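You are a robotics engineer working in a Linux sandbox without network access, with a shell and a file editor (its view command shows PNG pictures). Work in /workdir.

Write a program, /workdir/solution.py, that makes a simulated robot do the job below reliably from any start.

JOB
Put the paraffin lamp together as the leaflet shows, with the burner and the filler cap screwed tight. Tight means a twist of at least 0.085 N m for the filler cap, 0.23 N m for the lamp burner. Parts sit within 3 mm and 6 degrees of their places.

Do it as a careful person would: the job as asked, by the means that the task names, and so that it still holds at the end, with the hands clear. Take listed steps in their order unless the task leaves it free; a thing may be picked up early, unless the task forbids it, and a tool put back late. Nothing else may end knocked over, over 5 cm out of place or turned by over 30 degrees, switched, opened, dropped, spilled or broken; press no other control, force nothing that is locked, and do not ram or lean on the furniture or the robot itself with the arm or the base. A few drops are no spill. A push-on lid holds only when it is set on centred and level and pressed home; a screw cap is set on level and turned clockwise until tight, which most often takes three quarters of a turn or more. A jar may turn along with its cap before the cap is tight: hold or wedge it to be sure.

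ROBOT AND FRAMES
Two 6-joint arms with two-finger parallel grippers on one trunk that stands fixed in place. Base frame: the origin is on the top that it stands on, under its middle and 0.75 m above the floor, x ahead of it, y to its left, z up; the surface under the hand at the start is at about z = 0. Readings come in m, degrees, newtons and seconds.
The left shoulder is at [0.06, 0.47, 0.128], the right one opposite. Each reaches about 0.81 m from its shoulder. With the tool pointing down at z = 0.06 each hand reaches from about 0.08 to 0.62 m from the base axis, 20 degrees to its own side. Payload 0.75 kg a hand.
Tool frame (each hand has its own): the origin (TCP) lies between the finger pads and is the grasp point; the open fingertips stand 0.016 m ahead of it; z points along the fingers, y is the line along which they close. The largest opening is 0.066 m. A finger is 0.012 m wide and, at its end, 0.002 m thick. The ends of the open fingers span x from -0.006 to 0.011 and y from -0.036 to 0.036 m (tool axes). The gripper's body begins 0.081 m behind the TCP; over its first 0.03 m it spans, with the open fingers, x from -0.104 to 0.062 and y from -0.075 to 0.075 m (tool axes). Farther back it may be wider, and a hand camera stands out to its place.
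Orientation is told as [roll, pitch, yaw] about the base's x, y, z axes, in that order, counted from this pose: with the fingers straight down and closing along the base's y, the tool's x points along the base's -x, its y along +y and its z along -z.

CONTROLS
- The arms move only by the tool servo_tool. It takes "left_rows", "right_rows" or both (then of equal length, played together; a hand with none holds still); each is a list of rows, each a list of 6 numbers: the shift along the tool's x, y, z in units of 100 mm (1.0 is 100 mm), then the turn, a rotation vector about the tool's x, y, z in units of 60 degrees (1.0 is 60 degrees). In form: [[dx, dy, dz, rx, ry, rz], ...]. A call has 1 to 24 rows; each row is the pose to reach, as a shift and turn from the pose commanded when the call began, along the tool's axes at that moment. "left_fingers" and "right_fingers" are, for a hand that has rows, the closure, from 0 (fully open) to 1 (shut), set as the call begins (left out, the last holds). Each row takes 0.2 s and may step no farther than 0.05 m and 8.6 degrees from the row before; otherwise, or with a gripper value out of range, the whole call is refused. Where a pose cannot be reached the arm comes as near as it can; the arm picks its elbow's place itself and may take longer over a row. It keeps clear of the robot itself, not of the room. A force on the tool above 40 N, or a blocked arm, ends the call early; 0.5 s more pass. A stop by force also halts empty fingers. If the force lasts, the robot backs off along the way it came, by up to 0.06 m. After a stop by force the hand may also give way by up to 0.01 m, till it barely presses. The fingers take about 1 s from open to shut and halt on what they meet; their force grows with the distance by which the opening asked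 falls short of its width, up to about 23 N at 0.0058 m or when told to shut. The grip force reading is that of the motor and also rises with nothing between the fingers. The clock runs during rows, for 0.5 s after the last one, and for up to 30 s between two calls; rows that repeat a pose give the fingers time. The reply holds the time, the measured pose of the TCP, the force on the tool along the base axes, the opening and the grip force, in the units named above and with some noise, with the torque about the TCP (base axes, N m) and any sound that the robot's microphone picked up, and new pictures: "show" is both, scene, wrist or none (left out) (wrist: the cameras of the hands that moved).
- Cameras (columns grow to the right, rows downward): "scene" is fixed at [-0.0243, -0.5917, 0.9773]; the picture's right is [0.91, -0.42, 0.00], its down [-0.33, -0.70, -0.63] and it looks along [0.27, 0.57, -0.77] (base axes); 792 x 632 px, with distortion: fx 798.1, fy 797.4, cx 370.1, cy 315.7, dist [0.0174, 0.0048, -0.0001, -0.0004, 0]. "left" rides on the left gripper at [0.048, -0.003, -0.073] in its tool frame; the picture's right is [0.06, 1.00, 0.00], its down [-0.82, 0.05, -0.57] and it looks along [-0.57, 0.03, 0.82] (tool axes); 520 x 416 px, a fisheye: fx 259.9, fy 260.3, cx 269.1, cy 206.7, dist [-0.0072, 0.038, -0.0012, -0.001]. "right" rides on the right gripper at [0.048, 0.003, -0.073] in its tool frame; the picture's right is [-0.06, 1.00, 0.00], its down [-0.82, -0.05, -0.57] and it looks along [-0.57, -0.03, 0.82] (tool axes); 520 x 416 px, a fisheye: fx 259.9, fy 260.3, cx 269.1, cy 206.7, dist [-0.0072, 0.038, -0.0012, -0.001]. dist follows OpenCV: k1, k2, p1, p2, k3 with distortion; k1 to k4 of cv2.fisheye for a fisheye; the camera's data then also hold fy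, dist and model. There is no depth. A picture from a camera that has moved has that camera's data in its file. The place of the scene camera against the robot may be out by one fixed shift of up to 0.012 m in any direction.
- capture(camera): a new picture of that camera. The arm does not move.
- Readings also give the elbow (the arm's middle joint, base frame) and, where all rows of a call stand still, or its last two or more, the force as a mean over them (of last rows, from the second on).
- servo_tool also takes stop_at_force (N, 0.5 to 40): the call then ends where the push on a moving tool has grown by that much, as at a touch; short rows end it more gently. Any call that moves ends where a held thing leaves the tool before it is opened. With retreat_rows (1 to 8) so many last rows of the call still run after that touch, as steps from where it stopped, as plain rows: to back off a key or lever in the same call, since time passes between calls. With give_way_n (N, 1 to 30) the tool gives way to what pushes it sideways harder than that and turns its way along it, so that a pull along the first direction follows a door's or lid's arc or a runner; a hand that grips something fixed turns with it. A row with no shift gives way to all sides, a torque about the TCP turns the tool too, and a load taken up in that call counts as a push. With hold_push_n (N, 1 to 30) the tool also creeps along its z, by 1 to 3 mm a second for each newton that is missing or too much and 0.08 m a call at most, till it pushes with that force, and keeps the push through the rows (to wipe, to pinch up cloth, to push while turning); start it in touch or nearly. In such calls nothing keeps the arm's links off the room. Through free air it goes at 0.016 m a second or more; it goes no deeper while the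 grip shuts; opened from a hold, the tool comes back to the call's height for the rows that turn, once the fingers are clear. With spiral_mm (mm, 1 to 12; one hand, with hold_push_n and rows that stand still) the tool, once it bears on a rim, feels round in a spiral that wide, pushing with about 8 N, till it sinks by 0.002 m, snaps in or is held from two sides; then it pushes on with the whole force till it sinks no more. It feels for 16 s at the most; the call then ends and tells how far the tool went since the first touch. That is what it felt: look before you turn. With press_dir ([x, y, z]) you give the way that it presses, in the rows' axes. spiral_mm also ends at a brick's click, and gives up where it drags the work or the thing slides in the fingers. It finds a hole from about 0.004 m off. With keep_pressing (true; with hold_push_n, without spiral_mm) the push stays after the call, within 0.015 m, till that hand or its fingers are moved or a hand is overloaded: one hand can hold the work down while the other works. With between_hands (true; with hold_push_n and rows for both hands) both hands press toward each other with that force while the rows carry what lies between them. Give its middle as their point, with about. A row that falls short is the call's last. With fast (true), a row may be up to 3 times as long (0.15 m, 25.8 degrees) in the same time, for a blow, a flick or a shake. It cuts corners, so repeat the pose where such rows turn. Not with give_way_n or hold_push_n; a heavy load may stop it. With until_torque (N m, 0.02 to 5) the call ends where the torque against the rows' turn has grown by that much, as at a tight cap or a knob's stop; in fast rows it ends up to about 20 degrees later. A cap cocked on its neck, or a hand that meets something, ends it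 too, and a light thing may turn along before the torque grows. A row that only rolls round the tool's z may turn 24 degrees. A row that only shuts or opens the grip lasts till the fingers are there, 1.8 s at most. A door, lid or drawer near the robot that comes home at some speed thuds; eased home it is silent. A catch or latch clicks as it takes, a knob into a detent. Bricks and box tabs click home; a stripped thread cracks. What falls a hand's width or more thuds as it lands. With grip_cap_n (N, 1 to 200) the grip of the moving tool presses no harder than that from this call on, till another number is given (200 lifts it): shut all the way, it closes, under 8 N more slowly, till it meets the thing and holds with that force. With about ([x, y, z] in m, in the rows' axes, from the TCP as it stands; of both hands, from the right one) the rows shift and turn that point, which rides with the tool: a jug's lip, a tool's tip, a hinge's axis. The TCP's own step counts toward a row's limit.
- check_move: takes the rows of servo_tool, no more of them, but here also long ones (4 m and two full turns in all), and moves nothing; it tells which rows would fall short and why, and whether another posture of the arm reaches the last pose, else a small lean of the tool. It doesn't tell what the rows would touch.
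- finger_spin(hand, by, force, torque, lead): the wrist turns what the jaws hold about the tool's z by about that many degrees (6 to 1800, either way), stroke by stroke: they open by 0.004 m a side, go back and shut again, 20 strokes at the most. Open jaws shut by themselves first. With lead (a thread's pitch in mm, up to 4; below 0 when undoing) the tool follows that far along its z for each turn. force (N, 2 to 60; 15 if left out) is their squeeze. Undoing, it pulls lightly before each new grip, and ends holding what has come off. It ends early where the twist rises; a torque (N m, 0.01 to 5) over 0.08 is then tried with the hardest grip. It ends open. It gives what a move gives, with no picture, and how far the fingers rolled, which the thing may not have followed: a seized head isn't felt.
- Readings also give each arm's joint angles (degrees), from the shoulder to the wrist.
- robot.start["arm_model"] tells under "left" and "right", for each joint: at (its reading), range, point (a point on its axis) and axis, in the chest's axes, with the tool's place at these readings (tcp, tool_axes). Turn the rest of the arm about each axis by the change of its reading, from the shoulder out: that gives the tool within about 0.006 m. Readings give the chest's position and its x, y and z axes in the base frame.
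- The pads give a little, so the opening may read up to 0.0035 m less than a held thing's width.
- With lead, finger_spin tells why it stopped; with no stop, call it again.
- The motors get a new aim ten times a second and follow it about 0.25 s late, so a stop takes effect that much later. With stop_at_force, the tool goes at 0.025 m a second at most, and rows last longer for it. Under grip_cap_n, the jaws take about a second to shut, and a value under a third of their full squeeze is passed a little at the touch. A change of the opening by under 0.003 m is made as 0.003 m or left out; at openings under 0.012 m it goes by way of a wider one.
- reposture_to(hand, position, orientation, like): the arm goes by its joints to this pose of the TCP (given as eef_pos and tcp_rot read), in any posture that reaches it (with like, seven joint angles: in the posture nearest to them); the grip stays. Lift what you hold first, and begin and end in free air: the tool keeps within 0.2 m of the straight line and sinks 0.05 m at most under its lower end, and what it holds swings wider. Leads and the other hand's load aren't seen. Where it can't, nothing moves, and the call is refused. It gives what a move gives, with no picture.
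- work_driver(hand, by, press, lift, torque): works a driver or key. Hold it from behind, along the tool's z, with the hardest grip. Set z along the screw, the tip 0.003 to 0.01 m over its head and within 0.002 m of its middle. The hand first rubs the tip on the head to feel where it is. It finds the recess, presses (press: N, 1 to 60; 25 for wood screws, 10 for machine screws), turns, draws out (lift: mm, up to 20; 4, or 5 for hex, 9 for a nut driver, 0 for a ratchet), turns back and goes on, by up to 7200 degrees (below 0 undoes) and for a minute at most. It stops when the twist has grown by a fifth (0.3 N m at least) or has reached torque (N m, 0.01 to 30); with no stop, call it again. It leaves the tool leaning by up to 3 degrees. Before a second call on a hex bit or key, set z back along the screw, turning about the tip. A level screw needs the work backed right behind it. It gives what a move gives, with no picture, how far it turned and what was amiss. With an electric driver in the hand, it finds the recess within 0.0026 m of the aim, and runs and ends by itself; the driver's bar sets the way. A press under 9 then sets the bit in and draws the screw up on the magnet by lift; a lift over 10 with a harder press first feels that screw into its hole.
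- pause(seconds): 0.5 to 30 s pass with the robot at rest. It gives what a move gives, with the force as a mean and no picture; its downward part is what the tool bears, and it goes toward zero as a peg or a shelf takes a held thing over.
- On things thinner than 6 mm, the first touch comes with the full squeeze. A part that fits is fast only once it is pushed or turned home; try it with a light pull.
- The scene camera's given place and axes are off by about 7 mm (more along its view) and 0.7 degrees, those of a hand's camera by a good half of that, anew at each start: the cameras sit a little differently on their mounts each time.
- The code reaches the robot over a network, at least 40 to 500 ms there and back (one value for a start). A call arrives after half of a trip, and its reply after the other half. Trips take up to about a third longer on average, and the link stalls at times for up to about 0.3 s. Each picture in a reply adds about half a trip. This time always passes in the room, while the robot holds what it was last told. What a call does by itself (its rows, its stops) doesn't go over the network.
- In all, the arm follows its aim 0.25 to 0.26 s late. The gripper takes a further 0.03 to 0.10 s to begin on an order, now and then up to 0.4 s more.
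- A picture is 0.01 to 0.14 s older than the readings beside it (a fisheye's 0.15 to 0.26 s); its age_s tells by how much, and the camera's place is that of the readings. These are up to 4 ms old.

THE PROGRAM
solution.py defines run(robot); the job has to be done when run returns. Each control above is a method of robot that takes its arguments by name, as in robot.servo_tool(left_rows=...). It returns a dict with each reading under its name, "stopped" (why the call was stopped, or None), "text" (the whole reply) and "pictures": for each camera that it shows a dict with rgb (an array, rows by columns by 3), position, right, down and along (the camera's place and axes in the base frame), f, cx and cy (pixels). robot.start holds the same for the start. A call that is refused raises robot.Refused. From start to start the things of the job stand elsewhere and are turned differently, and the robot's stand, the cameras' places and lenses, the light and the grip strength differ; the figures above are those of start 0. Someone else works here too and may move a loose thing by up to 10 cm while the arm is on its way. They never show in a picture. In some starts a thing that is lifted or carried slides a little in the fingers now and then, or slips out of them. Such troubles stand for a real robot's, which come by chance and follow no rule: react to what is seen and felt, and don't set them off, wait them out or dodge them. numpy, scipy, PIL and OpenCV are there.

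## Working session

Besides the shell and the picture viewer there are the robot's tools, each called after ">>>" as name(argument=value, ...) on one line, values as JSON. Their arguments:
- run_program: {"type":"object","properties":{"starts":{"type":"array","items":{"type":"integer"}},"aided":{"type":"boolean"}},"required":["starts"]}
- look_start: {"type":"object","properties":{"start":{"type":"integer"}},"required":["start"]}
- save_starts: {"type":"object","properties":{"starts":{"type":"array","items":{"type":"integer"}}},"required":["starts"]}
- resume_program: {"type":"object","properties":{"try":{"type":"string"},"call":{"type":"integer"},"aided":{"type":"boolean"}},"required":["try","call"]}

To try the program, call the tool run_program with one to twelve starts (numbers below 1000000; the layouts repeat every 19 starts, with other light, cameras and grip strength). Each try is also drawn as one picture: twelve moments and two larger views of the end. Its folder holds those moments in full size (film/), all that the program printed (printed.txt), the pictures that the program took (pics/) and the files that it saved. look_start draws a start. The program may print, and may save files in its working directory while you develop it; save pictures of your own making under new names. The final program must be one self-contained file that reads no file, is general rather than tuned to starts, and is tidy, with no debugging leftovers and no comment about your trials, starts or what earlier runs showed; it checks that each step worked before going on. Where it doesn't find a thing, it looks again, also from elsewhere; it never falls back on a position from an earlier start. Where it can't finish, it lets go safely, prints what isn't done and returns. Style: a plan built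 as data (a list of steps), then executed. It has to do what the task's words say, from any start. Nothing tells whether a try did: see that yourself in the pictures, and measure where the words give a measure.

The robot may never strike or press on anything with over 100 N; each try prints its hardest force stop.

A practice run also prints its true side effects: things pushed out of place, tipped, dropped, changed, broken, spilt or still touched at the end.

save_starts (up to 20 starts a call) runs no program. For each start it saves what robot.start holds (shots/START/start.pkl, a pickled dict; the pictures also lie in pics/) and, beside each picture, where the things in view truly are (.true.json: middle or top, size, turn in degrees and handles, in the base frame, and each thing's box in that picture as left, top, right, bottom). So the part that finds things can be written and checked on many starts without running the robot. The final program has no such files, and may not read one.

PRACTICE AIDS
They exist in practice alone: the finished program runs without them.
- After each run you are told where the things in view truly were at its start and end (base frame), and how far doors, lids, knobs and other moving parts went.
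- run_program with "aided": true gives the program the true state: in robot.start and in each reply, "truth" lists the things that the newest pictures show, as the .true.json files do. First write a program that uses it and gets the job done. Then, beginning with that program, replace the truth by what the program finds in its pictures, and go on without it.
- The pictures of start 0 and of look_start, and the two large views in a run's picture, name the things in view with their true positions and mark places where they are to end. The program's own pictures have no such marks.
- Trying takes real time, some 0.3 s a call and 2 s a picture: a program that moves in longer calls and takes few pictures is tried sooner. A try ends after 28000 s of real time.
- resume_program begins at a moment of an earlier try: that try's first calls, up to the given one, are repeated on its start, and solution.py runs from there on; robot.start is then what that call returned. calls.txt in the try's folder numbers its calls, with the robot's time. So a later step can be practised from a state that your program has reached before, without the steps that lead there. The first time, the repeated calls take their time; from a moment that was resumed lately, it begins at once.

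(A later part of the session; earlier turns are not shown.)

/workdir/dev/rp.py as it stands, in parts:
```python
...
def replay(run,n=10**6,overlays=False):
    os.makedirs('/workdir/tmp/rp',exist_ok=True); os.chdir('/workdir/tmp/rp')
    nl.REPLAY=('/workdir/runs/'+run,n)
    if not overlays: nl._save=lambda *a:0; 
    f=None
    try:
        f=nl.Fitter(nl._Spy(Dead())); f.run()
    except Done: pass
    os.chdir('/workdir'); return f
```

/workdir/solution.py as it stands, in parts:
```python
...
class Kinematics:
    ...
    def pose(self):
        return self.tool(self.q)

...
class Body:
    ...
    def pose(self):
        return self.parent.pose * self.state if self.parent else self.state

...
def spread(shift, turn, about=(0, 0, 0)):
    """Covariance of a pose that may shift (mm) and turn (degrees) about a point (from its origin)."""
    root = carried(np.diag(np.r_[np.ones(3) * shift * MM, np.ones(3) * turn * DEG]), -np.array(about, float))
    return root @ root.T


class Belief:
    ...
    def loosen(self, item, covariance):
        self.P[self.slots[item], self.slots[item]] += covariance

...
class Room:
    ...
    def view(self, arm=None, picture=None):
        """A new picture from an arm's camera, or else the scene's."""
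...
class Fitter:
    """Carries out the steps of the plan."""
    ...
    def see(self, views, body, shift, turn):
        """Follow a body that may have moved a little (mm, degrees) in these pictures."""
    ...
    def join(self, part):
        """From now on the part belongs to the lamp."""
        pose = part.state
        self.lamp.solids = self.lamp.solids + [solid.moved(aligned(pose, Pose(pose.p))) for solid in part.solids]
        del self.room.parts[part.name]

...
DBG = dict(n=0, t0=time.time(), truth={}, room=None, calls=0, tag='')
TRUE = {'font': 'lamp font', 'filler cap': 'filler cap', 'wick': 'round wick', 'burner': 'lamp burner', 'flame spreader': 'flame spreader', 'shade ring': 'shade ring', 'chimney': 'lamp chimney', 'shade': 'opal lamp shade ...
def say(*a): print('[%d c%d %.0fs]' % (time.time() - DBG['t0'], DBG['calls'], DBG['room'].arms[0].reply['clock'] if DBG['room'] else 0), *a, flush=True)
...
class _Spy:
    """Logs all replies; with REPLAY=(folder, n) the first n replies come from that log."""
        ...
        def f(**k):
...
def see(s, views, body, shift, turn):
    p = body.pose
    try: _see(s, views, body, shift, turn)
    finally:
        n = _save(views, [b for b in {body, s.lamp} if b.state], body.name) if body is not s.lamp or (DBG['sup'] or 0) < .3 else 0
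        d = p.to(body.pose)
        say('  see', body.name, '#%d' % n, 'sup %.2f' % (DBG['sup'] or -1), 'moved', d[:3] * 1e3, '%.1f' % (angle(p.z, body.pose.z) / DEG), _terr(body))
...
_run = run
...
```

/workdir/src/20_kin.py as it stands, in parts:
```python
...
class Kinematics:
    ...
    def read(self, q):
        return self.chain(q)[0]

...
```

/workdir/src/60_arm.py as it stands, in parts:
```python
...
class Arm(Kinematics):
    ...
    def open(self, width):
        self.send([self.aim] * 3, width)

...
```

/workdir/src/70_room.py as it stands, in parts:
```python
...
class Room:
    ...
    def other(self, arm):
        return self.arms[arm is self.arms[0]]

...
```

```bash
cd /workdir && cat dev/mont.py | head -30; ls runs/031_start17/ov | sed -n 36,42p; cat src/35_robot_shapes.py; grep -n "PADS" src/*.py | head -3
```

```text
import cv2,sys,numpy as np
def mont(files,out,cols=3,scale=1.0,rot=False,gamma=1.0):
    ims=[]
    for f in files:
        i=cv2.imread(f) if isinstance(f,str) else f
        if rot: i=i[::-1,::-1].copy()
        if gamma!=1: i=(255*(i/255.)**gamma).astype(np.uint8)
        i=cv2.resize(i,None,fx=scale,fy=scale,interpolation=cv2.INTER_CUBIC if scale>1 else cv2.INTER_AREA)
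        if isinstance(f,str): cv2.putText(i,f.split('/')[-1],(3,14),0,0.5,(0,255,255),1)
        ims.append(i)
    H=max(i.shape[0] for i in ims);W=max(i.shape[1] for i in ims)
    ims=[np.pad(i,((0,H-i.shape[0]),(0,W-i.shape[1]),(0,0))) for i in ims]
    while len(ims)%cols: ims.append(np.zeros_like(ims[0]))
    cv2.imwrite(out,np.vstack([np.hstack(ims[k:k+cols]) for k in range(0,len(ims),cols)]))
if __name__=='__main__':
    import argparse
    a=argparse.ArgumentParser();a.add_argument('out');a.add_argument('files',nargs='+');a.add_argument('-c',type=int,default=3);a.add_argument('-s',type=float,default=1);a.add_argument('-r',action='store_true');a.add_argument('-g',type=float,default=1)
    a=a.parse_args();mont(a.files,a.out,a.c,a.s,a.r,a.g)
036_filler_cap.jpg
037_filler_cap.jpg
038_filler_cap.jpg
039_survey.jpg
040_filler_cap.jpg
041_filler_cap.jpg
042_filler_cap.jpg


# ---------------------------------------------------------------- the robot's shape

FINGER = [(-2, 0, 15.5), (7.4, 0, 15.5), (-2, 2.7, 15.5), (7.4, 2.7, 15.5), (-24, 6, -43), (20.5, 6, -43),
          (-24, 27, -43), (20, 27, -43)]
KNUCKLE = [(x, y, z) for x, z in ((-24, -43), (20.5, -43), (-30, -60), (30, -54), (-24, -82), (24, -82))
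           for y in (6, 28)]
FINGERS = [(side, Convex("robot", np.array(piece) * [1, side, 1])) for side in (-1, 1) for piece in (FINGER, KNUCKLE)]
FINGER_LINES = np.array([[(-2.1, 0.2, 15.5), (-25, 6.4, -50.3)], [(-2.1, 0.4, 16.9), (7.3, 0.4, 17.1)],
                         [(8.3, 2.2, 15.5), (16.7, 19.2, -25)], [(-16.9, 7.1, -55.7), (1.5, 2.1, -3.1)],
                         [(2, 2.3, -3.4), (10.2, 5.6, -42)]]) * MM
PADS = np.array([2.7, 0, 13]) * MM
WIDEST = 66.1 * MM
PALM = [box((-36, 34), (-75, 75), (-122, -81)), box((-106, -36), (-25, 25), (-140, -81)),
        box((30, 64), (-16, 16), (-108, -79)), box((-36, 36), (-36, 36), (-225, -122))]
LINKS = [box((-30, 30), (-40, 40), (-35, 300)), box((-30, 80), (-45, 45), (0, 335)),
         Convex("robot", [(x, side * y, z) for x, y in ((105, 45), (45, 105), (-45, 105), (-205, 65))
                          for side in (-1, 1) for z in (-128, -105)]), box((-65, 65), (-65, 65), (-105, 25))]
# The robot refuses to bring a hand into this space around an arm's base.
KEEP_OUT = Lathe("robot", [(0, 0), (118, 0), (118, 78), (104, 92), (60, 92), (60, 150), (0, 150)])
POST = [box((-50, 50), (-50, 50), (0, 85)),
        Convex("robot", [(x + back, y, z) for x in (-20, 20) for y in (-20, 20) for back, z in ((0, 85), (-150, 600))])]


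def finger_solids(tool, opening):
    return [(solid, tool * Pose([0, side * opening / 2, 0])) for side, solid in FINGERS]


def link_solids(tool, at, axes):
    """Palm, forearm, upper arm and base, from the joints' points and axes."""
    y, fore, upper = axes[1], unit(at[3] - at[2]), unit(at[2] - at[1])
    upper = exp(y * -np.arctan2(UPPER_ARM[0], UPPER_ARM[2])) @ upper
    poses = [Pose(at[2], np.c_[np.cross(y, fore), y, fore]), Pose(at[1], np.c_[np.cross(y, upper), y, upper]),
             Pose(at[0]), Pose(at[0])]
    return [(solid, tool) for solid in PALM] + list(zip(LINKS, poses))
src/35_robot_shapes.py:13:PADS = np.array([2.7, 0, 13]) * MM
src/55_parts.py:37:            tool = Pose([0, aside, height] - R @ PADS, R)
src/90_skills.py:107:        self.belief.reset(part, spread(1.5, 2, PADS - part.state.p))
```

View /workdir/runs/031_start17/ov/038_filler_cap.jpg

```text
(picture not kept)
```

```bash
cd /workdir && sed -n '120,201p;284,287p' runs/031_start12/log.txt | grep -v "see font" | sed 's/terr//; s/^\[[0-9]* /[/; s/  */ /g; s/\[ /[/g; s/array//g' | cut -c1-150; cat src/20_kin.py | sed -n 1,105p | grep -n "def solve" -A22 | sed -n 1,70p
```

```text
[c254 431s] CARRY wick left grip z 40 beta -90 cost 0.1+2.3 to seat q [83.5 42.3 62.2 2. 74.2 85.7] [35. 32.3 96.5 92.8 91.3 51.5]
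[c254 431s] route left 4
[c259 451s] see wick #21 sup 0.61 moved [-0.9 -1.9 -1.3] 1.8 [-2.7 2. -0. ] tilt 91/90 yaw 89.0
[c261 455s] see wick #22 sup 0.53 moved [0.2 0.2 -1.4] 1.1 [-2.5 2.3 -0.9] tilt 90/90 yaw 89.0
[c263 458s] settled [-0.3 0.3 1.4] 0.1
[c264 461s] shut left 28.5 8.7
[c266 464s] see wick #23 sup 0.52 moved [0.7 0.9 -0.4] 1.5 [-2.5 1.9 -1.7] tilt 91/90 yaw 90.0
[c266 464s] route left 5
[c274 491s] WATCH (([125.7, -150.7, 42.1]), ([39.2, 31.9, 58.5, 46.5, 91. , -92.8])) own [53.6 70.7 97.2]
[c276 491s] see wick #24 sup 0.50 moved [-0.3 -0.5 -1.2] 0.7 [4.9 7. 1.4] tilt 1/1 yaw -174.0
[c279 493s] see wick #25 sup 0.51 moved [-0.1 -0. -0.1] 0.0 [4.6 6.7 1.4] tilt 0/1 yaw -174.0
[c279 493s] misfit at 72 [2.3 -2.3 0.5] [-1.1 -2. ]
[c282 497s] settled [-0.2 -0.3 0.9] 0.3
[c284 497s] see wick #26 sup 0.51 moved [-0. -0. -0.1] 0.1 [4.8 6. 0.7] tilt 0/1 yaw -174.0
[c284 497s] misfit at 72 [0.4 -1.1 0.3] [-0.3 0.2]
[c285 498s] settled [-0.5 0.1 -0.2] 0.2
[c288 500s] see wick #27 sup 0.51 moved [0. -0.1 0.3] 0.4 [4.6 5.7 1.3] tilt 0/1 yaw -174.0
[c288 500s] misfit at 61 [0.5 0.5 0.3] [0.5 -0.1]
[c289 501s] settled [0.4 0.1 0.3] 0.2
[c292 503s] see wick #28 sup 0.50 moved [0.2 0.1 -0.1] 0.3 [4.5 6.1 0.3] tilt 1/0 yaw -174.0
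[c292 503s] misfit at 50 [0.2 7.6 0.6] [0.2 -0.1]
[c296 506s] see wick #29 sup 0.50 moved [-0.1 0.1 -0.3] 0.2 [4.9 6.7 0.5] tilt 0/1 yaw -174.0
[c296 506s] misfit at 72 [1.4 -2.2 0.3] [-1. -1.]
[c299 509s] settled [0.4 -0.4 1.1] 0.3
[c302 511s] see wick #30 sup 0.52 moved [0.1 -0.1 0.3] 0.4 [4.3 6.5 1. ] tilt 1/1 yaw -174.0
[c302 511s] misfit at 61 [0.8 2.2 0.7] [0.6 0.5]
[c303 512s] settled [-0.2 0.1 0.3] 0.2
[c306 514s] see wick #31 sup 0.48 moved [-0. -0. -0.] 0.2 [4.6 5.6 0.2] tilt 1/1 yaw -174.0
[c306 514s] misfit at 50 [1.3 7.4 0.5] [1.3 -0.2]
[c310 517s] see wick #32 sup 0.48 moved [0. 0.1 -0.4] 0.4 [4.9 5.7 0.7] tilt 0/1 yaw -174.0
[c310 517s] misfit at 72 [1.5 0.9 0.5] [1. 1.2]
[c312 519s] settled [0.3 0.1 -1.4] 0.3
[c315 521s] see wick #33 sup 0.53 moved [0.1 0. 0.2] 0.2 [4.6 6.1 0.4] tilt 0/1 yaw -174.0
[c315 521s] misfit at 61 [0.8 -0.4 0.1] [-0.2 0.7]
[c316 522s] settled [-0.4 -0.1 -0.5] 0.2
[c319 524s] see wick #34 sup 0.51 moved [0.3 0.2 -0.1] 0.5 [4.4 6.3 1. ] tilt 1/0 yaw -174.0
[c319 524s] misfit at 50 [2.1 7.3 0.9] [-0.3 2.1]
[c323 527s] see wick #35 sup 0.51 moved [-0. -0. -0.1] 0.1 [4.5 6.2 0.7] tilt 0/1 yaw -174.0
[c323 527s] misfit at 72 [2.3 -0. 0. ] [-0.1 -2.3]
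[c325 530s] settled [0.5 -0.2 1.4] 0.1
[c327 530s] see wick #36 sup 0.52 moved [0.1 -0. -0. ] 0.3 [5. 5.7 0.2] tilt 0/1 yaw -174.0
[c327 530s] misfit at 72 [1. -1.5 0.3] [-0.7 -0.7]
[c328 531s] settled [0.5 -0.2 -0.8] 0.3
[c331 533s] see wick #37 sup 0.51 moved [-0.1 0. 0.1] 0.1 [5.1 6.4 0.3] tilt 0/1 yaw -174.0
[c331 533s] misfit at 61 [1.3 0.6 0.2] [-1.3 0.1]
[c332 534s] settled [0.3 0. 0.6] 0.4
[c335 536s] see wick #38 sup 0.49 moved [0.3 0.3 0.1] 0.4 [5.2 6.3 0. ] tilt 1/0 yaw -174.0
[c335 536s] misfit at 50 [2. 7.3 0.7] [-0.9 -1.8]
[c339 539s] see wick #39 sup 0.51 moved [-0. -0.1 0.1] 0.2 [4.7 6.5 0.9] tilt 1/0 yaw -174.0
[c339 539s] misfit at 72 [0.9 1.1 0.5] [0.9 -0.2]
[c343 543s] settled [-0.3 0.3 1.2] 0.4
[c346 545s] see wick #40 sup 0.51 moved [0. 0. -0.] 0.2 [4.5 5.8 0.6] tilt 0/1 yaw -174.0
[c346 545s] misfit at 61 [1.5 0.9 0.1] [1.4 0.5]
[c350 550s] settled [0.4 -0. -0.8] 0.1
[c353 551s] see wick #41 sup 0.49 moved [-0. -0.1 0.2] 0.0 [5.4 5.8 0.2] tilt 1/1 yaw -175.0
[c353 551s] misfit at 50 [0.9 7.4 1.1] [0.7 -0.4]
wick: the wick doesn't go in
[c354 553s] LET GO
[c362 568s] route left 3
[c365 577s] see wick #42 sup 0.54 moved [0.1 0.1 -0.2] 0.3 [2.1 4.1 0.4] tilt 92/91 yaw 45.0
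[c366 579s] settled [0.2 0.5 -1.2] 0.5
[c367 579s] see wick #43 sup 0.55 moved [0.1 0.1 -0. ] 0.2 [2.5 4.2 1.1] tilt 90/90 yaw 45.0
[c373 589s] see wick #44 sup 0.60 moved [-0.3 -0.5 0.8] 0.9 [1.5 4.1 2. ] tilt 90/90 yaw 46.0
[c515 869s] STROKE left 250
[c517 879s] WATCH (([-89.6, -247.7, 59.4]), ([57.4, -14.7, 126.3, 24.3, 29. , -29.4])) own [-75.8 209. 79.7]
burner: out of the left arm's reach
[c517 879s] LET GO
79:    def solve_read(self, pose):
80-        """Joint readings at which the tool reads as this pose, or None."""
81-        w = pose.p - pose.z * HAND - self.shoulder
82-        reach, upper = np.hypot(w[0], w[1]), norm(UPPER_ARM)
83-        c = (w @ w - upper ** 2 - FOREARM ** 2) / (2 * upper * FOREARM)
84-        if abs(c) >= 1:
85-            return None
86-        bend, crank = np.arccos(c), np.arctan2(UPPER_ARM[0], UPPER_ARM[2])
87-        q0 = np.arctan2(w[1], w[0])
88-        q1 = np.arctan2(reach, w[2]) - crank - np.arctan2(FOREARM * np.sin(bend), upper + FOREARM * c)
89-        M = (rz(q0) @ ry(q1 + bend + crank)).T @ pose.R
90-        return np.array([q0, q1, bend + crank, np.arctan2(M[1, 2], M[0, 2]), np.arccos(np.clip(M[2, 2], -1, 1)),
91-                         np.arctan2(M[2, 1], -M[2, 0])]) * self.signs
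92-
93:    def solve(self, pose, slack=0.0):
94-        """Joint readings that truly put the tool at this pose, or None beyond the limits."""
95-        q = self.solve_read(pose)
96-        for _ in range(4):
97-            if q is None:
98-                return None
99-            tool = self.tool(q)
100-            if norm(tool.p - pose.p) + 0.1 * np.abs(tool.R - pose.R).max() < 0.05 * MM:
101-                break
102-            q = self.solve_read(pose * tool.inv() * self.read(q))
103-        if q is None or np.any(q < LOW - slack) or np.any(q > HIGH + slack):
104-            return None
105-        return q
```

```bash
cd /workdir && sed -n '128,140p' runs/031_start12/log.txt | grep "see font" | cut -c1-150; sed -n '212,246p' runs/031_start12/log.txt | grep "see\|misfit" | sed -n 4,12p | cut -c1-150
```

```text
[310 c271 478s]   see font #0 sup 0.39 moved [-0.9 -1.3 -0. ] 0.1 terr [-0.2  0.5 -0.3] tilt 0/0 yaw -91.0
[320 c276 491s]   see font #0 sup 0.47 moved [ 0.1  0.1 -0.1] 0.1 terr [-0.1  0.6 -0.3] tilt 0/0 yaw -91.0
[322 c279 493s]   see font #0 sup 0.46 moved [-0.1 -0.1 -0. ] 0.0 terr [-0.1  0.6 -0.3] tilt 0/0 yaw -91.0
[326 c284 497s]   see font #0 sup 0.47 moved [-0.   0.1 -0. ] 0.0 terr [-0.1  0.7 -0.3] tilt 0/0 yaw -91.0
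[329 c288 500s]   see font #0 sup 0.48 moved [-0.  0. -0.] 0.1 terr [-0.1  0.9 -0.3] tilt 0/0 yaw -91.0
[471 c415 704s]   see font #0 sup 0.55 moved [0.1 0.4 0.1] 0.7 terr [-1.   0.3  0.8] tilt 1/0 yaw -91.0
[478 c419 714s]   see font #0 sup 0.60 moved [-0.   0.2 -0.2] 0.2 terr [-0.8  0.2  0.6] tilt 0/0 yaw -91.0
[479 c419 714s]   see wick #49 sup 0.58 moved [ 0.  -0.   0.1] 0.3 terr [-1.1 -0.2  2. ] tilt 1/1 yaw -78.0
[481 c422 717s]   see font #0 sup 0.58 moved [0.  0.2 0. ] 0.0 terr [-0.7  0.5  0.6] tilt 0/0 yaw -91.0
[481 c422 717s]   see wick #50 sup 0.58 moved [-0.1  0.1  0.3] 0.1 terr [-1.9 -0.4  2.3] tilt 1/1 yaw -77.0
[481 c422 717s]   misfit at 72 [ 1.2 -0.3  0.4] [-1.1 -0.5]
[485 c428 722s]   see font #0 sup 0.60 moved [ 0. -0.  0.] 0.0 terr [-0.6  0.4  0.6] tilt 0/0 yaw -91.0
[485 c428 722s]   see wick #51 sup 0.59 moved [-0.   0.1  0. ] 0.1 terr [-1.3 -0.1  1.5] tilt 1/1 yaw -77.0
[485 c428 722s]   misfit at 61 [1.8 0.9 0.5] [1.8 0.2]
```

View /workdir/runs/031_start12/ov/028_wick.jpg

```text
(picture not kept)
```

```bash
cd /workdir && cat src/45_belief.py; sed -n 1,78p src/20_kin.py
```

```text
# ---------------------------------------------------------------- estimating poses

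def spread(shift, turn, about=(0, 0, 0)):
    """Covariance of a pose that may shift (mm) and turn (degrees) about a point (from its origin)."""
    root = carried(np.diag(np.r_[np.ones(3) * shift * MM, np.ones(3) * turn * DEG]), -np.array(about, float))
    return root @ root.T


class Belief:
    """The joint uncertainty of some states, kept up to date with pictures (an iterated Kalman filter)."""

    def __init__(self):
        self.slots, self.P = {}, np.zeros((0, 0))
        self.random = np.random.default_rng(0)

    def reset(self, item, covariance):
        if item not in self.slots:
            self.slots[item] = slice(len(self.P), len(self.P) + len(covariance))
            self.P = np.pad(self.P, (0, len(covariance)))
        slot = self.slots[item]
        self.P[slot], self.P[:, slot] = 0, 0
        self.P[slot, slot] = covariance

    def loosen(self, item, covariance):
        self.P[self.slots[item], self.slots[item]] += covariance

    def fade(self, arm, keep):
        """Forget a share of the errors that hold only near one posture."""
        at = np.r_[self.slots[arm]][arm.PASSING]
        self.P[at] *= keep
        self.P[:, at] *= keep
        self.P[at, at] += (1 - keep ** 2) * arm.SPREAD[arm.PASSING] ** 2
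        arm.state[arm.PASSING] *= keep

    def stacked(self, links):
        J = np.zeros((6, len(self.P)))
        for item, block in links.items():
            if item in self.slots:
                J[:, self.slots[item]] = block
        return J

    def move(self, step):
        for item, slot in self.slots.items():
            item.nudge(step[slot])

    def search(self, outlines, root):
        """The likeliest of the states within the uncertainty, by particles that move to ever sharper edges."""
        flows = [outline.locate(self) @ root for outline in outlines]
        normal = np.vstack([np.einsum("ni,nij->nj", o.normal, flow) for o, flow in zip(outlines, flows)])
        _, size, ways = np.linalg.svd(normal / np.sqrt(len(normal)), full_matrices=False)
        size, ways = size[size > 0.5], ways[size > 0.5]
        if not len(size):
            return np.zeros(len(root))
        flows = [flow @ ways.T for flow in flows]
        z, top = self.random.normal(0, 1.3, (500, len(size))), int(np.clip(np.log2(size[0] / 2.5), 0, 3))
        z[0] = 0
        for level in np.repeat(np.arange(top, -1, -1), 4):
            merit = sum(o.merit(o.uv + (flow @ z.T).transpose(2, 0, 1), level) for o, flow in zip(outlines, flows))
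            best = z[np.argsort(np.square(z).sum(1) / 2 - 120 * merit / len(normal))[:24]]
            jump = np.minimum(0.8, 1.5 * 2 ** level / size) * self.random.uniform(0.1, 1, (240, 1))
            z = np.vstack([best, np.repeat(best, 10, 0) + jump * self.random.normal(size=jump.shape)])
        return best[0] @ ways

    def fit(self, views, body, others=(), least=0.3):
        """Move the states till the body's edges lie on those of the pictures.

        Returns the share of its edges that were found, or None if too few are in sight; under the
        share `least`, nothing changes. `length` is then how many pixels of edge were looked for.
        """
        def outlines(gap):
            found = [Outline(view, body, others, gap) for view in views]
            return [outline for outline in found if len(outline.X) * outline.gap > 25]

        before = {item: item.state for item in self.slots}
        root = np.linalg.cholesky(self.P + 1e-13 * np.eye(len(self.P)))
        lines, support = outlines(4.0), None
        if lines:
            z = self.search(lines, root)
            self.move(root @ z)
            lines = outlines(2.5)
        for sigma in (2.5, 1.8, 1.3, 1.0, 0.9, 0.9) if lines else ():
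            H, pull, found = np.eye(len(z)), -z, []
            for line in lines:
                flow = line.locate(self)
                A = np.einsum("ni,nij->nj", line.normal, flow) @ root
                offset, weight = line.nearest(sigma)
                found.append(weight.sum() * line.gap)
                weight = weight * min(line.gap / 12, 25 / (weight.sum() + 1)) / (0.4 ** 2 + (0.2 * MM * line.scale) ** 2)
                H, pull = H + A.T @ (A * weight[:, None]), pull + A.T @ (weight * offset)
            step = np.linalg.solve(H, pull)
            self.move(root @ step)
            self.length = sum(len(line.X) * line.gap for line in lines)
            z, support = z + step, sum(found) / self.length
        if support is not None and support >= least:
            self.P = root @ np.linalg.solve(H, root.T)
        else:
            for item, state in before.items():
                item.state = state
        return support


# ---------------------------------------------------------------- arm kinematics

UPPER_ARM = np.array([0.05955, 0.0, 0.3])
FOREARM, HAND = 0.3, 0.1997
LOW = np.array([-170, -98, 28, -168, 14, -170]) * DEG
HIGH = np.array([170, 66, 172, 168, 122, 170]) * DEG


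class Kinematics:
    """One arm as it is read, and as it truly stands once its errors are estimated.

    The state holds the errors: 6 joint offsets, the base's shift (3) and tilt (2), the stretch of the
    long links, and a shift (3) and turn (3) of the tool that hold only near the present posture.
    """

    SPREAD = np.r_[np.array([1.5, 0.8, 0.9, 3.5, 1.6, 3.5]) * DEG, 5 * MM, 5 * MM, 2 * MM, 0.35 * DEG, 0.35 * DEG,
                   2 * MM, [1 * MM] * 3, [0.2 * DEG] * 3]
    PASSING = slice(12, 18)

    def __init__(self, shoulder, signs):
        self.shoulder, self.signs = shoulder, signs
        self.state, self.q = np.zeros(len(self.SPREAD)), np.zeros(6)

    def nudge(self, step):
        self.state = self.state + step

    def chain(self, q, e=np.zeros(len(SPREAD))):
        """The tool's pose, and a point on and the direction of each joint's axis."""
        q = q * self.signs
        A = rx(e[9]) @ ry(e[10]) @ rz(q[0])
        B = A @ ry(q[1])
        C = B @ ry(q[2])
        D = C @ rz(q[3])
        E = D @ ry(q[4])
        base = self.shoulder + e[6:9]
        elbow = base + B @ (UPPER_ARM + EZ * e[11])
        wrist = elbow + C[:, 2] * (FOREARM + e[11])
        axes = np.array([A[:, 2], B[:, 1], C[:, 1], D[:, 2], E[:, 1], E[:, 2]])
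        return (Pose(wrist + E[:, 2] * HAND, E @ rz(q[5])),
                np.array([base, base, elbow, wrist, wrist, wrist]), axes * self.signs[:, None])

    def read(self, q):
        return self.chain(q)[0]

    def gravity(self, q):
        """Rough torque of the arm's weight on each joint."""
        tool, at, axes = self.chain(q)
        torque = np.zeros(6)
        for mass, centre, last in ((0.8, (at[1] + at[2]) / 2, 2), (0.75, (at[2] + at[3]) / 2, 3),
                                   (1.0, (at[3] + tool.p) / 2, 6)):
            arm = centre - at[:last]
            torque[:last] += 9.81 * mass * (arm[:, 0] * axes[:last, 1] - arm[:, 1] * axes[:last, 0])
        return torque

    def true_chain(self, q):
        tool, at, axes = self.chain(q + self.state[:6], self.state)
        return tool.nudged(self.state[self.PASSING]), at, axes

    def tool(self, q):
        return self.true_chain(q)[0]

    @property
    def pose(self):
        return self.tool(self.q)

    def motion(self):
        """The tool's true pose, and how it shifts and turns with each error."""
        tool, at, axes = self.true_chain(self.q)
        J = np.zeros((6, len(self.state)))
        J[:3, :6], J[3:, :6] = np.cross(axes, tool.p - at).T, axes.T
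        J[:3, 6:9] = np.eye(3)
        J[:3, 9:11], J[3:, 9:11] = np.cross([EX, EY], tool.p - at[0]).T, np.eye(3)[:, :2]
        J[:3, 11] = rz(self.q[0] * self.signs[0]) @ ry(self.q[1])[:, 2] + unit(at[3] - at[2])
        J[:, self.PASSING] = np.eye(6)
        return tool, {self: J}
```

```bash
cd /workdir && cat src/40_view.py
```

```text
# ---------------------------------------------------------------- bodies and pictures

class Body:
    """Some solids; the state is their pose on a parent: an arm, another body, or the room (None)."""

    def __init__(self, name, solids, state=None, parent=None):
        self.name, self.solids, self.state, self.parent = name, solids, state, parent
        self.round = all(isinstance(solid, Lathe) for solid in solids[:1])

    @property
    def points(self):
        return np.vstack([cloud(solid) for solid in self.solids])

    @property
    def probes(self):
        """A few points of the surface, and their tints."""
        tints = np.concatenate([[solid.tint] * len(cloud(solid)) for solid in self.solids])
        some = np.random.default_rng(0).choice(len(tints), 90)
        return self.points[some], tints[some]

    @property
    def middle(self):
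        return EZ * self.points[:, 2].max() / 2

    def at(self, pose):
        return Body(self.name, self.solids, pose)

    def nudge(self, step):
        self.state = self.state and self.state.nudged(step)

    @property
    def pose(self):
        return self.parent.pose * self.state if self.parent else self.state

    def motion(self):
        """The pose, and how it shifts and turns with each state on which it depends."""
        outer, links = self.parent.motion() if self.parent else (Pose(), {})
        pose = outer * self.state
        links = {item: carried(J, pose.p - outer.p) for item, J in links.items()}
        return pose, {**links, self: np.kron(np.eye(2), outer.R)}


def placed(bodies):
    return [(solid, pose) for body in bodies for pose in [body.pose] for solid in body.solids]


@cache
def cloud(solid):
    return solid.surface(np.clip(solid.size / 9, 4 * MM, 14 * MM))


def gaps(X, solids):
    """How far each point is from the nearest of some placed solids."""
    return np.min([np.ones(len(X))] + [solid.distance(pose.local(X)) for solid, pose in solids], 0)


def camera_pose(picture):
    u, _, v = np.linalg.svd(np.array([picture["right"], picture["down"], picture["along"]]).T)
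    return Pose(picture["position"], u @ v)


def sample(image, uv):
    """Bilinear values of an image at pixels (rows, columns, 2)."""
    return cv2.remap(image, uv.astype(np.float32), None, cv2.INTER_LINEAR, borderMode=cv2.BORDER_REPLICATE)


def blur(image, width):
    return cv2.GaussianBlur(image, (0, 0), width)


class View:
    """A picture with its lens, its camera, and the robot's solids that screen parts of it."""

    TONES = np.float32([[0.25, 0.25, 0.25], [-1, 1, 0], [0, -0.7, 0.7]])
    TURNS = 8

    def __init__(self, picture, camera):
        self.camera, self.riders = camera, []
        self.f = np.array([picture["f"], picture.get("fy", picture["f"])])
        self.c = np.array([picture["cx"], picture["cy"]])
        self.k = np.r_[picture.get("dist", []), np.zeros(5)]
        self.fisheye = picture.get("model") == "fisheye"
        self.rgb = blur(np.float32(picture["rgb"]), 0.8) + 12
        self.size = np.array(self.rgb.shape[1::-1])
        self.gx, self.gy = (cv2.Sobel(self.rgb, -1, x, 1 - x, scale=1 / 8) for x in (1, 0))
        self.fields = {}

    def screen(self, solids):
        back = self.camera.pose.inv()
        self.riders = [(solid, back * pose) for solid, pose in solids]

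    @property
    def screens(self):
        camera = self.camera.pose
        return [(solid, camera * pose) for solid, pose in self.riders]

    def freeze(self):
        self.camera = Body("camera", [], self.camera.pose)

    def pixels(self, Y):
        """Where points given in the camera's axes appear."""
        k = self.k
        if self.fisheye:
            r = np.hypot(Y[..., 0], Y[..., 1]) + 1e-12
            t = np.minimum(np.arctan2(r, Y[..., 2]), 1.6)
            u = t * t
            gain = t * (1 + u * (k[0] + u * (k[1] + u * (k[2] + u * k[3])))) / r
            return Y[..., :2] * gain[..., None] * self.f + self.c
        x, y = (Y[..., i] / np.maximum(Y[..., 2], 1e-3) for i in (0, 1))
        u = np.minimum(x * x + y * y, 2)
        gain = 1 + u * (k[0] + u * (k[1] + u * k[4]))
        return np.stack([x * gain + 2 * k[2] * x * y + k[3] * (u + 2 * x * x),
                         y * gain + k[2] * (u + 2 * y * y) + 2 * k[3] * x * y], -1) * self.f + self.c

    def project(self, X):
        return self.pixels(self.camera.pose.local(X))

    def rays(self, uv):
        d, k = (np.asarray(uv, float) - self.c) / self.f, self.k
        r = norm(d) + 1e-12
        t = np.linspace(0, 1.5, 400)
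        if self.fisheye:
            t = np.interp(r, t * np.polyval([k[3], k[2], k[1], k[0], 1], t * t), t)
        else:
            t = np.arctan(np.interp(r, t * np.polyval([k[4], k[1], k[0], 1], t * t), t))
        return np.concatenate([d * (np.sin(t) / r)[..., None], np.cos(t)[..., None]], -1) @ self.camera.pose.R.T

    def covers(self, uv, rim=3):
        inside = np.all((uv > rim) & (uv < self.size - 1 - rim), -1)
        return inside & (norm((uv - self.c) / self.f) < 1.08)

    def index(self, X):
        """The numbers of the pixels on which these points appear; 0 outside the picture."""
        uv = self.project(X)
        return np.int32((np.rint(uv) @ [1, self.size[0]]) * self.covers(uv))

    def depth(self, rays, solids):
        """How far each ray from the camera goes before it meets one of these placed solids."""
        eye, far = self.camera.pose.p, np.full(len(rays), np.inf)
        for solid, pose in solids:
            to = pose(solid.middle) - eye
            near = np.flatnonzero(rays @ to > np.sqrt(max(to @ to - (solid.size + 3 * MM) ** 2, 0)) - 0.05 * solid.size)
            if len(near):
                far[near] = np.minimum(far[near], solid.hit(pose.local(eye), rays[near] @ pose.R))
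        return far

    def mask(self, solids):
        """The pixels that these placed solids cover."""
        uv = grid((1, 1), 3, (self.size + 2) // 3)
        hit = np.isfinite(self.depth(self.rays(uv).reshape(-1, 3), solids)).reshape(uv.shape[:2]).T
        return hit.repeat(3, 0).repeat(3, 1)[:self.size[1], :self.size[0]]

    def sees(self, X, solids):
        """Which points are in the picture and hidden neither by the robot nor by these solids."""
        seen = self.covers(self.project(X))
        to = X[seen] - self.camera.pose.p
        seen[seen] = self.depth(unit(to), self.screens + solids) > norm(to) - 1.5 * MM
        return seen

    def field(self, green, level):
        """For each pixel and direction of a normal, how much edge lies within about 2 ** level pixels."""
        if (green, level) not in self.fields:
            if level:
                wide = cv2.dilate(self.field(green, level - 1), np.ones((3, 3)))
                self.fields[green, level] = cv2.pyrDown(wide)
            else:
                self.fields[green, level] = np.dstack([self.ridges(green, turn * np.pi / self.TURNS)
                                                       for turn in range(self.TURNS * (1 + green))])
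        return self.fields[green, level]

    def ridges(self, green, turn):
        if "tones" not in self.fields:
            self.fields["tones"] = [cv2.transform(g / blur(self.rgb, 2), self.TONES) for g in (self.gx, self.gy)]
        (gx, gy), c, s = self.fields["tones"], float(np.cos(turn)), float(np.sin(turn))
        across, along = contrast(gx * c + gy * s, green), contrast(gy * c - gx * s, False)
        edge = np.maximum(across - along * (0.3 if green else 0.8), 0)
        edge = np.maximum(edge - blur(edge, 3) - 0.002, 0)
        return np.uint8(255 * edge / (edge + 0.015))


def contrast(change, green):
    """The size of a change of tones; for a green thing, only that of leaving green."""
    return np.maximum(-change[..., 1], 0) if green else np.sqrt(np.einsum("...i,...i", change, change))


class Outline:
    """The edges of a body that one view can see."""

    def __init__(self, view, body, others, gap=3.0):
        self.view, self.body = view, body
        self.green = body.solids[0].tint == "green"
        self.faint = 0.004 if body.solids[0].tint == "glass" else 0.01
        pose = body.pose
        eye = pose.local(view.camera.pose.p)
        self.scale = view.f[0] / max(norm(eye - body.solids[0].middle), 0.05)
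        self.gap = max(gap, body.solids[0].size * self.scale / 70)
        X, T = (np.vstack(a) for a in zip(*(solid.edges(eye, self.gap / self.scale) for solid in body.solids)))
        shortening = norm(np.cross(T, unit(X - eye)))
        kept = np.diff(np.floor(np.cumsum(shortening)), prepend=0) > 0
        kept[kept] = view.sees(pose(X[kept]), placed([body] + [other for other in others if other is not body]))
        self.X, self.T = X[kept], T[kept]

    def locate(self, belief):
        """Project the edges, and tell how their pixels move with the belief's states."""
        (pose, moves), (camera, turns) = self.body.motion(), self.view.camera.motion()
        X = pose(self.X)
        self.uv = self.view.pixels(camera.local(X))
        slope = (self.view.pixels(camera.local(X[:, None] + np.eye(3) * 1e-5)) - self.uv[:, None]) * 1e5
        self.along = unit(np.einsum("ni,nij->nj", self.T @ pose.R.T, slope))
        self.normal = self.along[:, ::-1] * [1, -1]
        slope = slope.transpose(0, 2, 1)
        shift = belief.stacked(moves) - carried(belief.stacked(turns), pose.p - camera.p)
        return np.concatenate([slope, np.cross((X - pose.p)[:, None], slope)], 2) @ shift

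    def merit(self, uv, level):
        """How much edge lies under the points, for each set of their pixels."""
        field = self.view.field(self.green, level)
        turn = np.rint(np.arctan2(self.normal[:, 1], self.normal[:, 0]) * View.TURNS / np.pi).astype(int)
        u, v = np.clip(np.rint(uv / 2 ** level), 0, np.array(field.shape[1::-1]) - 1).astype(int).T
        return field[v, u, turn[:, None] % field.shape[2]].sum(0) / 255

    def nearest(self, sigma):
        """For each point, the offset of the likeliest edge along its normal, and its weight."""
        view, steps = self.view, np.arange(-10, 10.1) / 2
        uv = self.uv[:, None] + self.normal[:, None] * steps[:, None]
        level = sample(view.rgb, uv).mean(1, keepdims=True)
        gx, gy = (sample(g, uv) / level @ View.TONES.T for g in (view.gx, view.gy))
        across, along = (contrast(gx * d[:, :1, None] + gy * d[:, 1:, None], green)
                         for d, green in ((self.normal, self.green), (self.along, False)))
        a, b, c = across[:, :-2], across[:, 1:-1], across[:, 2:]
        clear = np.clip(b - along[:, 1:-1] * (0.4 if self.green else 1.2) - self.faint / 2, 0, None)
        merit = ((b >= a) & (b > c)) * np.sqrt(clear) * np.exp(-(steps[1:-1] / sigma) ** 2 / 4.5)
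        at = np.arange(len(b)), merit.argmax(1)
        offset = steps[1:-1][at[1]] + 0.25 * (a - c)[at] / np.minimum((a - 2 * b + c)[at], -1e-9)
        return offset, (merit[at] > 0) * np.minimum(clear[at] / (3 * self.faint), 1) / (1 + (offset / sigma) ** 2) ** 2
```

```bash
cd /workdir && cat dev/rp.py; cp solution.py old/sol_031.py; cat > dev/t40.py <<'EOF'
"""replay a run with old/sol_031.py; at each first two-eye look try variants from perturbed arm errors"""
import sys, os, importlib.util, numpy as np
sp = importlib.util.spec_from_file_location('S', '/workdir/old/sol_031.py'); S = importlib.util.module_from_spec(sp); sp.loader.exec_module(S)
from types import SimpleNamespace
run = '/workdir/runs/' + sys.argv[1]; os.makedirs('/workdir/tmp/rp' + sys.argv[1], exist_ok=True); os.chdir('/workdir/tmp/rp' + sys.argv[1])
S.REPLAY = (run, 10 ** 6); S.say = lambda *a: None; S._save = lambda *a: 0
MM, DEG = S.MM, S.DEG
def rel(f, part):
    T = S.DBG['truth']; t = np.array(T[S.TRUE[part.name]]['centre']) - T['lamp font']['centre']
    return (part.pose(part.middle) - f.lamp.pose([0, 0, .0825]) - t) * 1e3
def doubt(f, arm, mm, deg):
    C = np.zeros((18, 18)); C[12:, 12:] = S.spread(mm, deg); f.belief.loosen(arm, C)
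def v0(f, views, arm, part):
    f.see(views, f.lamp, 1, 1); f.see(views, part, 1, 1.5)
def v1(f, views, arm, part):
    f.see(views[1:], f.lamp, 1, 1); doubt(f, arm, 3.5, 0.5); f.see(views, part, 1, 1.5); f.see(views, f.lamp, .5, .5); f.see(views, part, .5, .75)
def v2(f, views, arm, part):
    doubt(f, arm, 3.5, 0.5); f.see(views, f.lamp, 1, 1); doubt(f, arm, 3.5, 0.5); f.see(views, part, 1, 1.5); f.see(views, f.lamp, .5, .5)
old = S.Fitter.look
def look(f, eyes, part, shift=0.5):
    views = [f.room.view(e) for e in eyes]
    if shift == 1:
        saved, P, arm = {i: (i.state.copy() if isinstance(i.state, np.ndarray) else i.state) for i in f.belief.slots}, f.belief.P.copy(), eyes[0]
        rs = f.belief.random; f.belief.random = np.random.default_rng(1)
        def restore():
            f.belief.P = P.copy()
            for i, s in saved.items(): i.state = s.copy() if isinstance(s, np.ndarray) else s
        line = '%-8s' % part.name[:8]
        for v in (v0, v1, v2):
            E = []
            for k in range(7):
                restore()
                if k: arm.state[12:14] += 5 * MM * np.array([np.cos(k * 1.047), np.sin(k * 1.047)])
                try: v(f, views, arm, part); E.append('%.0f' % np.hypot(*rel(f, part)[:2]) if k else '%.1f' % np.hypot(*rel(f, part)[:2]))
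                except S.Trouble: E.append('T')
            line += ' | ' + ' '.join(E)
        print(line, file=sys.stderr, flush=True); restore(); f.belief.random = rs
    f.see(views, f.lamp, shift, shift); f.see(views, part, shift, 1.5 * shift)
S.Fitter.look = look
class R:
    start = None
    class Refused(Exception): pass
try: S._run(S._Spy(R()))
except (SystemExit, AttributeError) as e: print('end', repr(e))
EOF
export OMP_NUM_THREADS=1; (timeout 570 python3 dev/t40.py 031_start12 > tmp/a12.txt 2>&1 &) ; timeout 570 python3 dev/t40.py 031_start9 > tmp/a9.txt 2>&1; sleep 20; cat tmp/a12.txt tmp/a9.txt
```

```text
"""Offline replay: from rp import *; replay(run folder, n calls, hook)"""
from nl import *
import nl, os
exec(compile(open('/workdir/dev/dbg.py').read(),'dbg','exec'), nl.__dict__)
from nl import *
class Done(BaseException): pass
class Dead:
    class Refused(Exception): pass
    start=None
    def __getattr__(s,n): raise Done
def replay(run,n=10**6,overlays=False):
    os.makedirs('/workdir/tmp/rp',exist_ok=True); os.chdir('/workdir/tmp/rp')
    nl.REPLAY=('/workdir/runs/'+run,n)
    if not overlays: nl._save=lambda *a:0; 
    f=None
    try:
        f=nl.Fitter(nl._Spy(Dead())); f.run()
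    except Done: pass
    os.chdir('/workdir'); return f
filler c | 0.5 1 3 4 5 6 0 | 0.6 1 1 1 1 1 1 | 0.5 1 1 1 1 1 1
wick     | 7.9 13 9 6 1 8 12 | 0.7 8 8 1 1 1 14 | 0.6 1 1 1 1 1 1
wick     | 0.6 3 5 5 5 5 4 | 0.3 0 0 0 0 0 1 | 0.2 0 0 0 0 0 0
burner   | 1.1 4 4 5 5 3 1 | 0.9 1 1 1 1 1 1 | 0.9 1 1 1 1 1 1
flame sp | 1.1 3 2 1 5 2 4 | 1.3 1 1 1 1 1 1 | 1.3 1 1 1 1 1 1
shade ri | 0.8 4 3 5 5 4 3 | 1.0 1 1 1 1 1 1 | 0.8 1 1 1 1 1 1
chimney  | 0.7 2 4 3 4 3 1 | 0.6 0 1 1 1 1 0 | 0.5 1 0 1 1 0 0
filler c | 0.6 1 5 5 6 5 0 | 0.6 1 1 1 1 1 0 | 0.4 1 0 0 0 0 1
wick     | 0.2 1 4 4 3 3 1 | 0.3 0 4 0 0 0 0 | 0.4 0 0 0 0 0 0
burner   | 1.2 5 4 4 5 2 3 | 1.5 1 2 1 1 1 1 | 1.5 2 2 2 1 1 2
flame sp | 0.9 5 4 4 5 1 3 | 1.0 1 1 1 1 1 1 | 1.1 1 1 1 1 1 1
shade ri | 1.1 6 3 5 3 2 4 | 1.6 1 2 2 1 1 1 | 1.6 1 2 2 2 2 2
chimney  | 1.0 2 4 6 5 3 4 | 1.3 1 1 1 1 1 10 | 1.3 1 1 1 1 1 1
shade    | 2.5 2 4 6 4 3 2 | 3.2 3 3 4 3 3 3 | 3.2 3 3 3 3 3 1
     leaflet [602.6 311.9 134. ] terr [-2.5  2.7  1. ] tilt 2/0 yaw -85.0
     font [292.2  41.9  95. ] terr [-0.9 -0.2 -0. ] tilt 0/0 yaw -90.0
     filler cap [403.   81.9  19.5] terr [-0.1 -0.3  0.5] tilt 0/0 yaw 113.0
     wick [146.7 193.6  26.5] terr [-1.4  0.5 -0.5] tilt 0/0 yaw 18.0
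     burner [ 244.3 -295.2   36.2] terr [-0.8 -0.3 -0.8] tilt 1/0 yaw -2.0
     flame spreader [ 427.7 -308.7   29.6] terr [-0.4 -1.8 -0.4] tilt 0/0 yaw -114.0
     shade ring [ 451.1 -173.2   26.7] terr [ 0.  -1.3  0.7] tilt 1/0 yaw 48.0
     chimney [236.2 295.7  79.9] terr [-0.9  0.6  0.9] tilt 0/0 yaw -37.0
     shade [392.9 248.1  52.4] terr [-0.2 -0.1  0.4] tilt 0/0 yaw -80.0
The lamp is put together.
```

```bash
cd /workdir && python3 - <<'EOF'
s = open('dev/t40.py').read()
s = s.replace("old = S.Fitter.look", """def v3(f, views, arm, part):
    for a in f.room.arms: doubt(f, a, 3, 0.6)
    f.see(views, f.lamp, 1, 1); doubt(f, arm, 3, 0.6); f.see(views, part, 1, 1.5)
def v4(f, views, arm, part):
    v3(f, views, arm, part); f.see(views, f.lamp, .5, .5); f.see(views, part, .5, .75)
old = S.Fitter.look""").replace("(v0, v1, v2)", "(v2, v3, v4)")
s = s.replace("                try: v(f", "                if k: f.room.other(arm).state[12:15] += 5 * MM * np.array([np.sin(k * 2.), np.cos(k * 2.), np.cos(k * 3.)])\n                try: v(f")
open('dev/t40.py', 'w').write(s)
EOF
export OMP_NUM_THREADS=1; (timeout 570 python3 dev/t40.py 031_start12 2> tmp/a12.txt >/dev/null &) ; timeout 570 python3 dev/t40.py 031_start18 2> tmp/a9.txt > /dev/null; sleep 25; cat tmp/a12.txt tmp/a9.txt
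```

```text
filler c | 0.6 1 0 1 0 1 0 | 1.2 1 1 1 1 1 1 | 0.7 1 1 1 1 1 1
wick     | 0.6 1 9 1 0 1 1 | 0.7 1 1 1 1 1 7 | 0.6 13 7 8 1 1 1
wick     | 0.2 0 0 0 0 1 0 | 0.6 1 1 1 1 1 1 | 0.7 1 1 1 1 1 1
burner   | 0.9 1 1 1 3 1 2 | 1.1 1 1 1 1 1 1 | 1.2 1 1 1 1 1 1
flame sp | 1.3 1 1 2 1 2 1 | 0.5 1 0 0 0 0 0 | 0.9 1 1 1 1 1 1
shade ri | 0.9 1 1 1 1 1 1 | 1.7 2 2 2 2 2 1 | 1.3 1 1 1 1 1 1
chimney  | 0.5 1 1 1 0 0 1 | 1.2 1 2 2 1 2 1 | 0.6 1 1 1 0 1 0
shade    | 2.8 3 3 2 3 4 2 | 2.9 3 2 3 3 4 3 | 2.9 3 3 3 3 4 3
filler c | 1.4 2 1 1 1 1 1 | 1.0 1 1 1 1 1 1 | 1.2 1 1 1 1 1 1
wick     | 0.6 1 0 1 0 1 0 | 0.4 0 0 0 0 1 0 | 0.5 1 0 1 1 1 0
burner   | 0.4 0 1 0 1 0 1 | 0.4 0 0 1 1 1 0 | 0.4 0 1 0 0 0 0
flame sp | 0.7 1 1 1 1 1 1 | 0.6 1 1 1 0 1 1 | 0.8 1 1 1 1 1 1
shade ri | 0.6 1 1 1 2 0 1 | 2.0 1 2 2 2 2 1 | 0.7 1 1 1 1 1 1
chimney  | 1.0 1 1 1 1 1 1 | 0.8 1 2 1 1 2 1 | 0.8 1 1 1 1 1 1
shade    | 3.2 11 5 3 2 4 3 | 3.5 3 3 4 3 4 2 | 3.6 3 3 4 3 4 3
```

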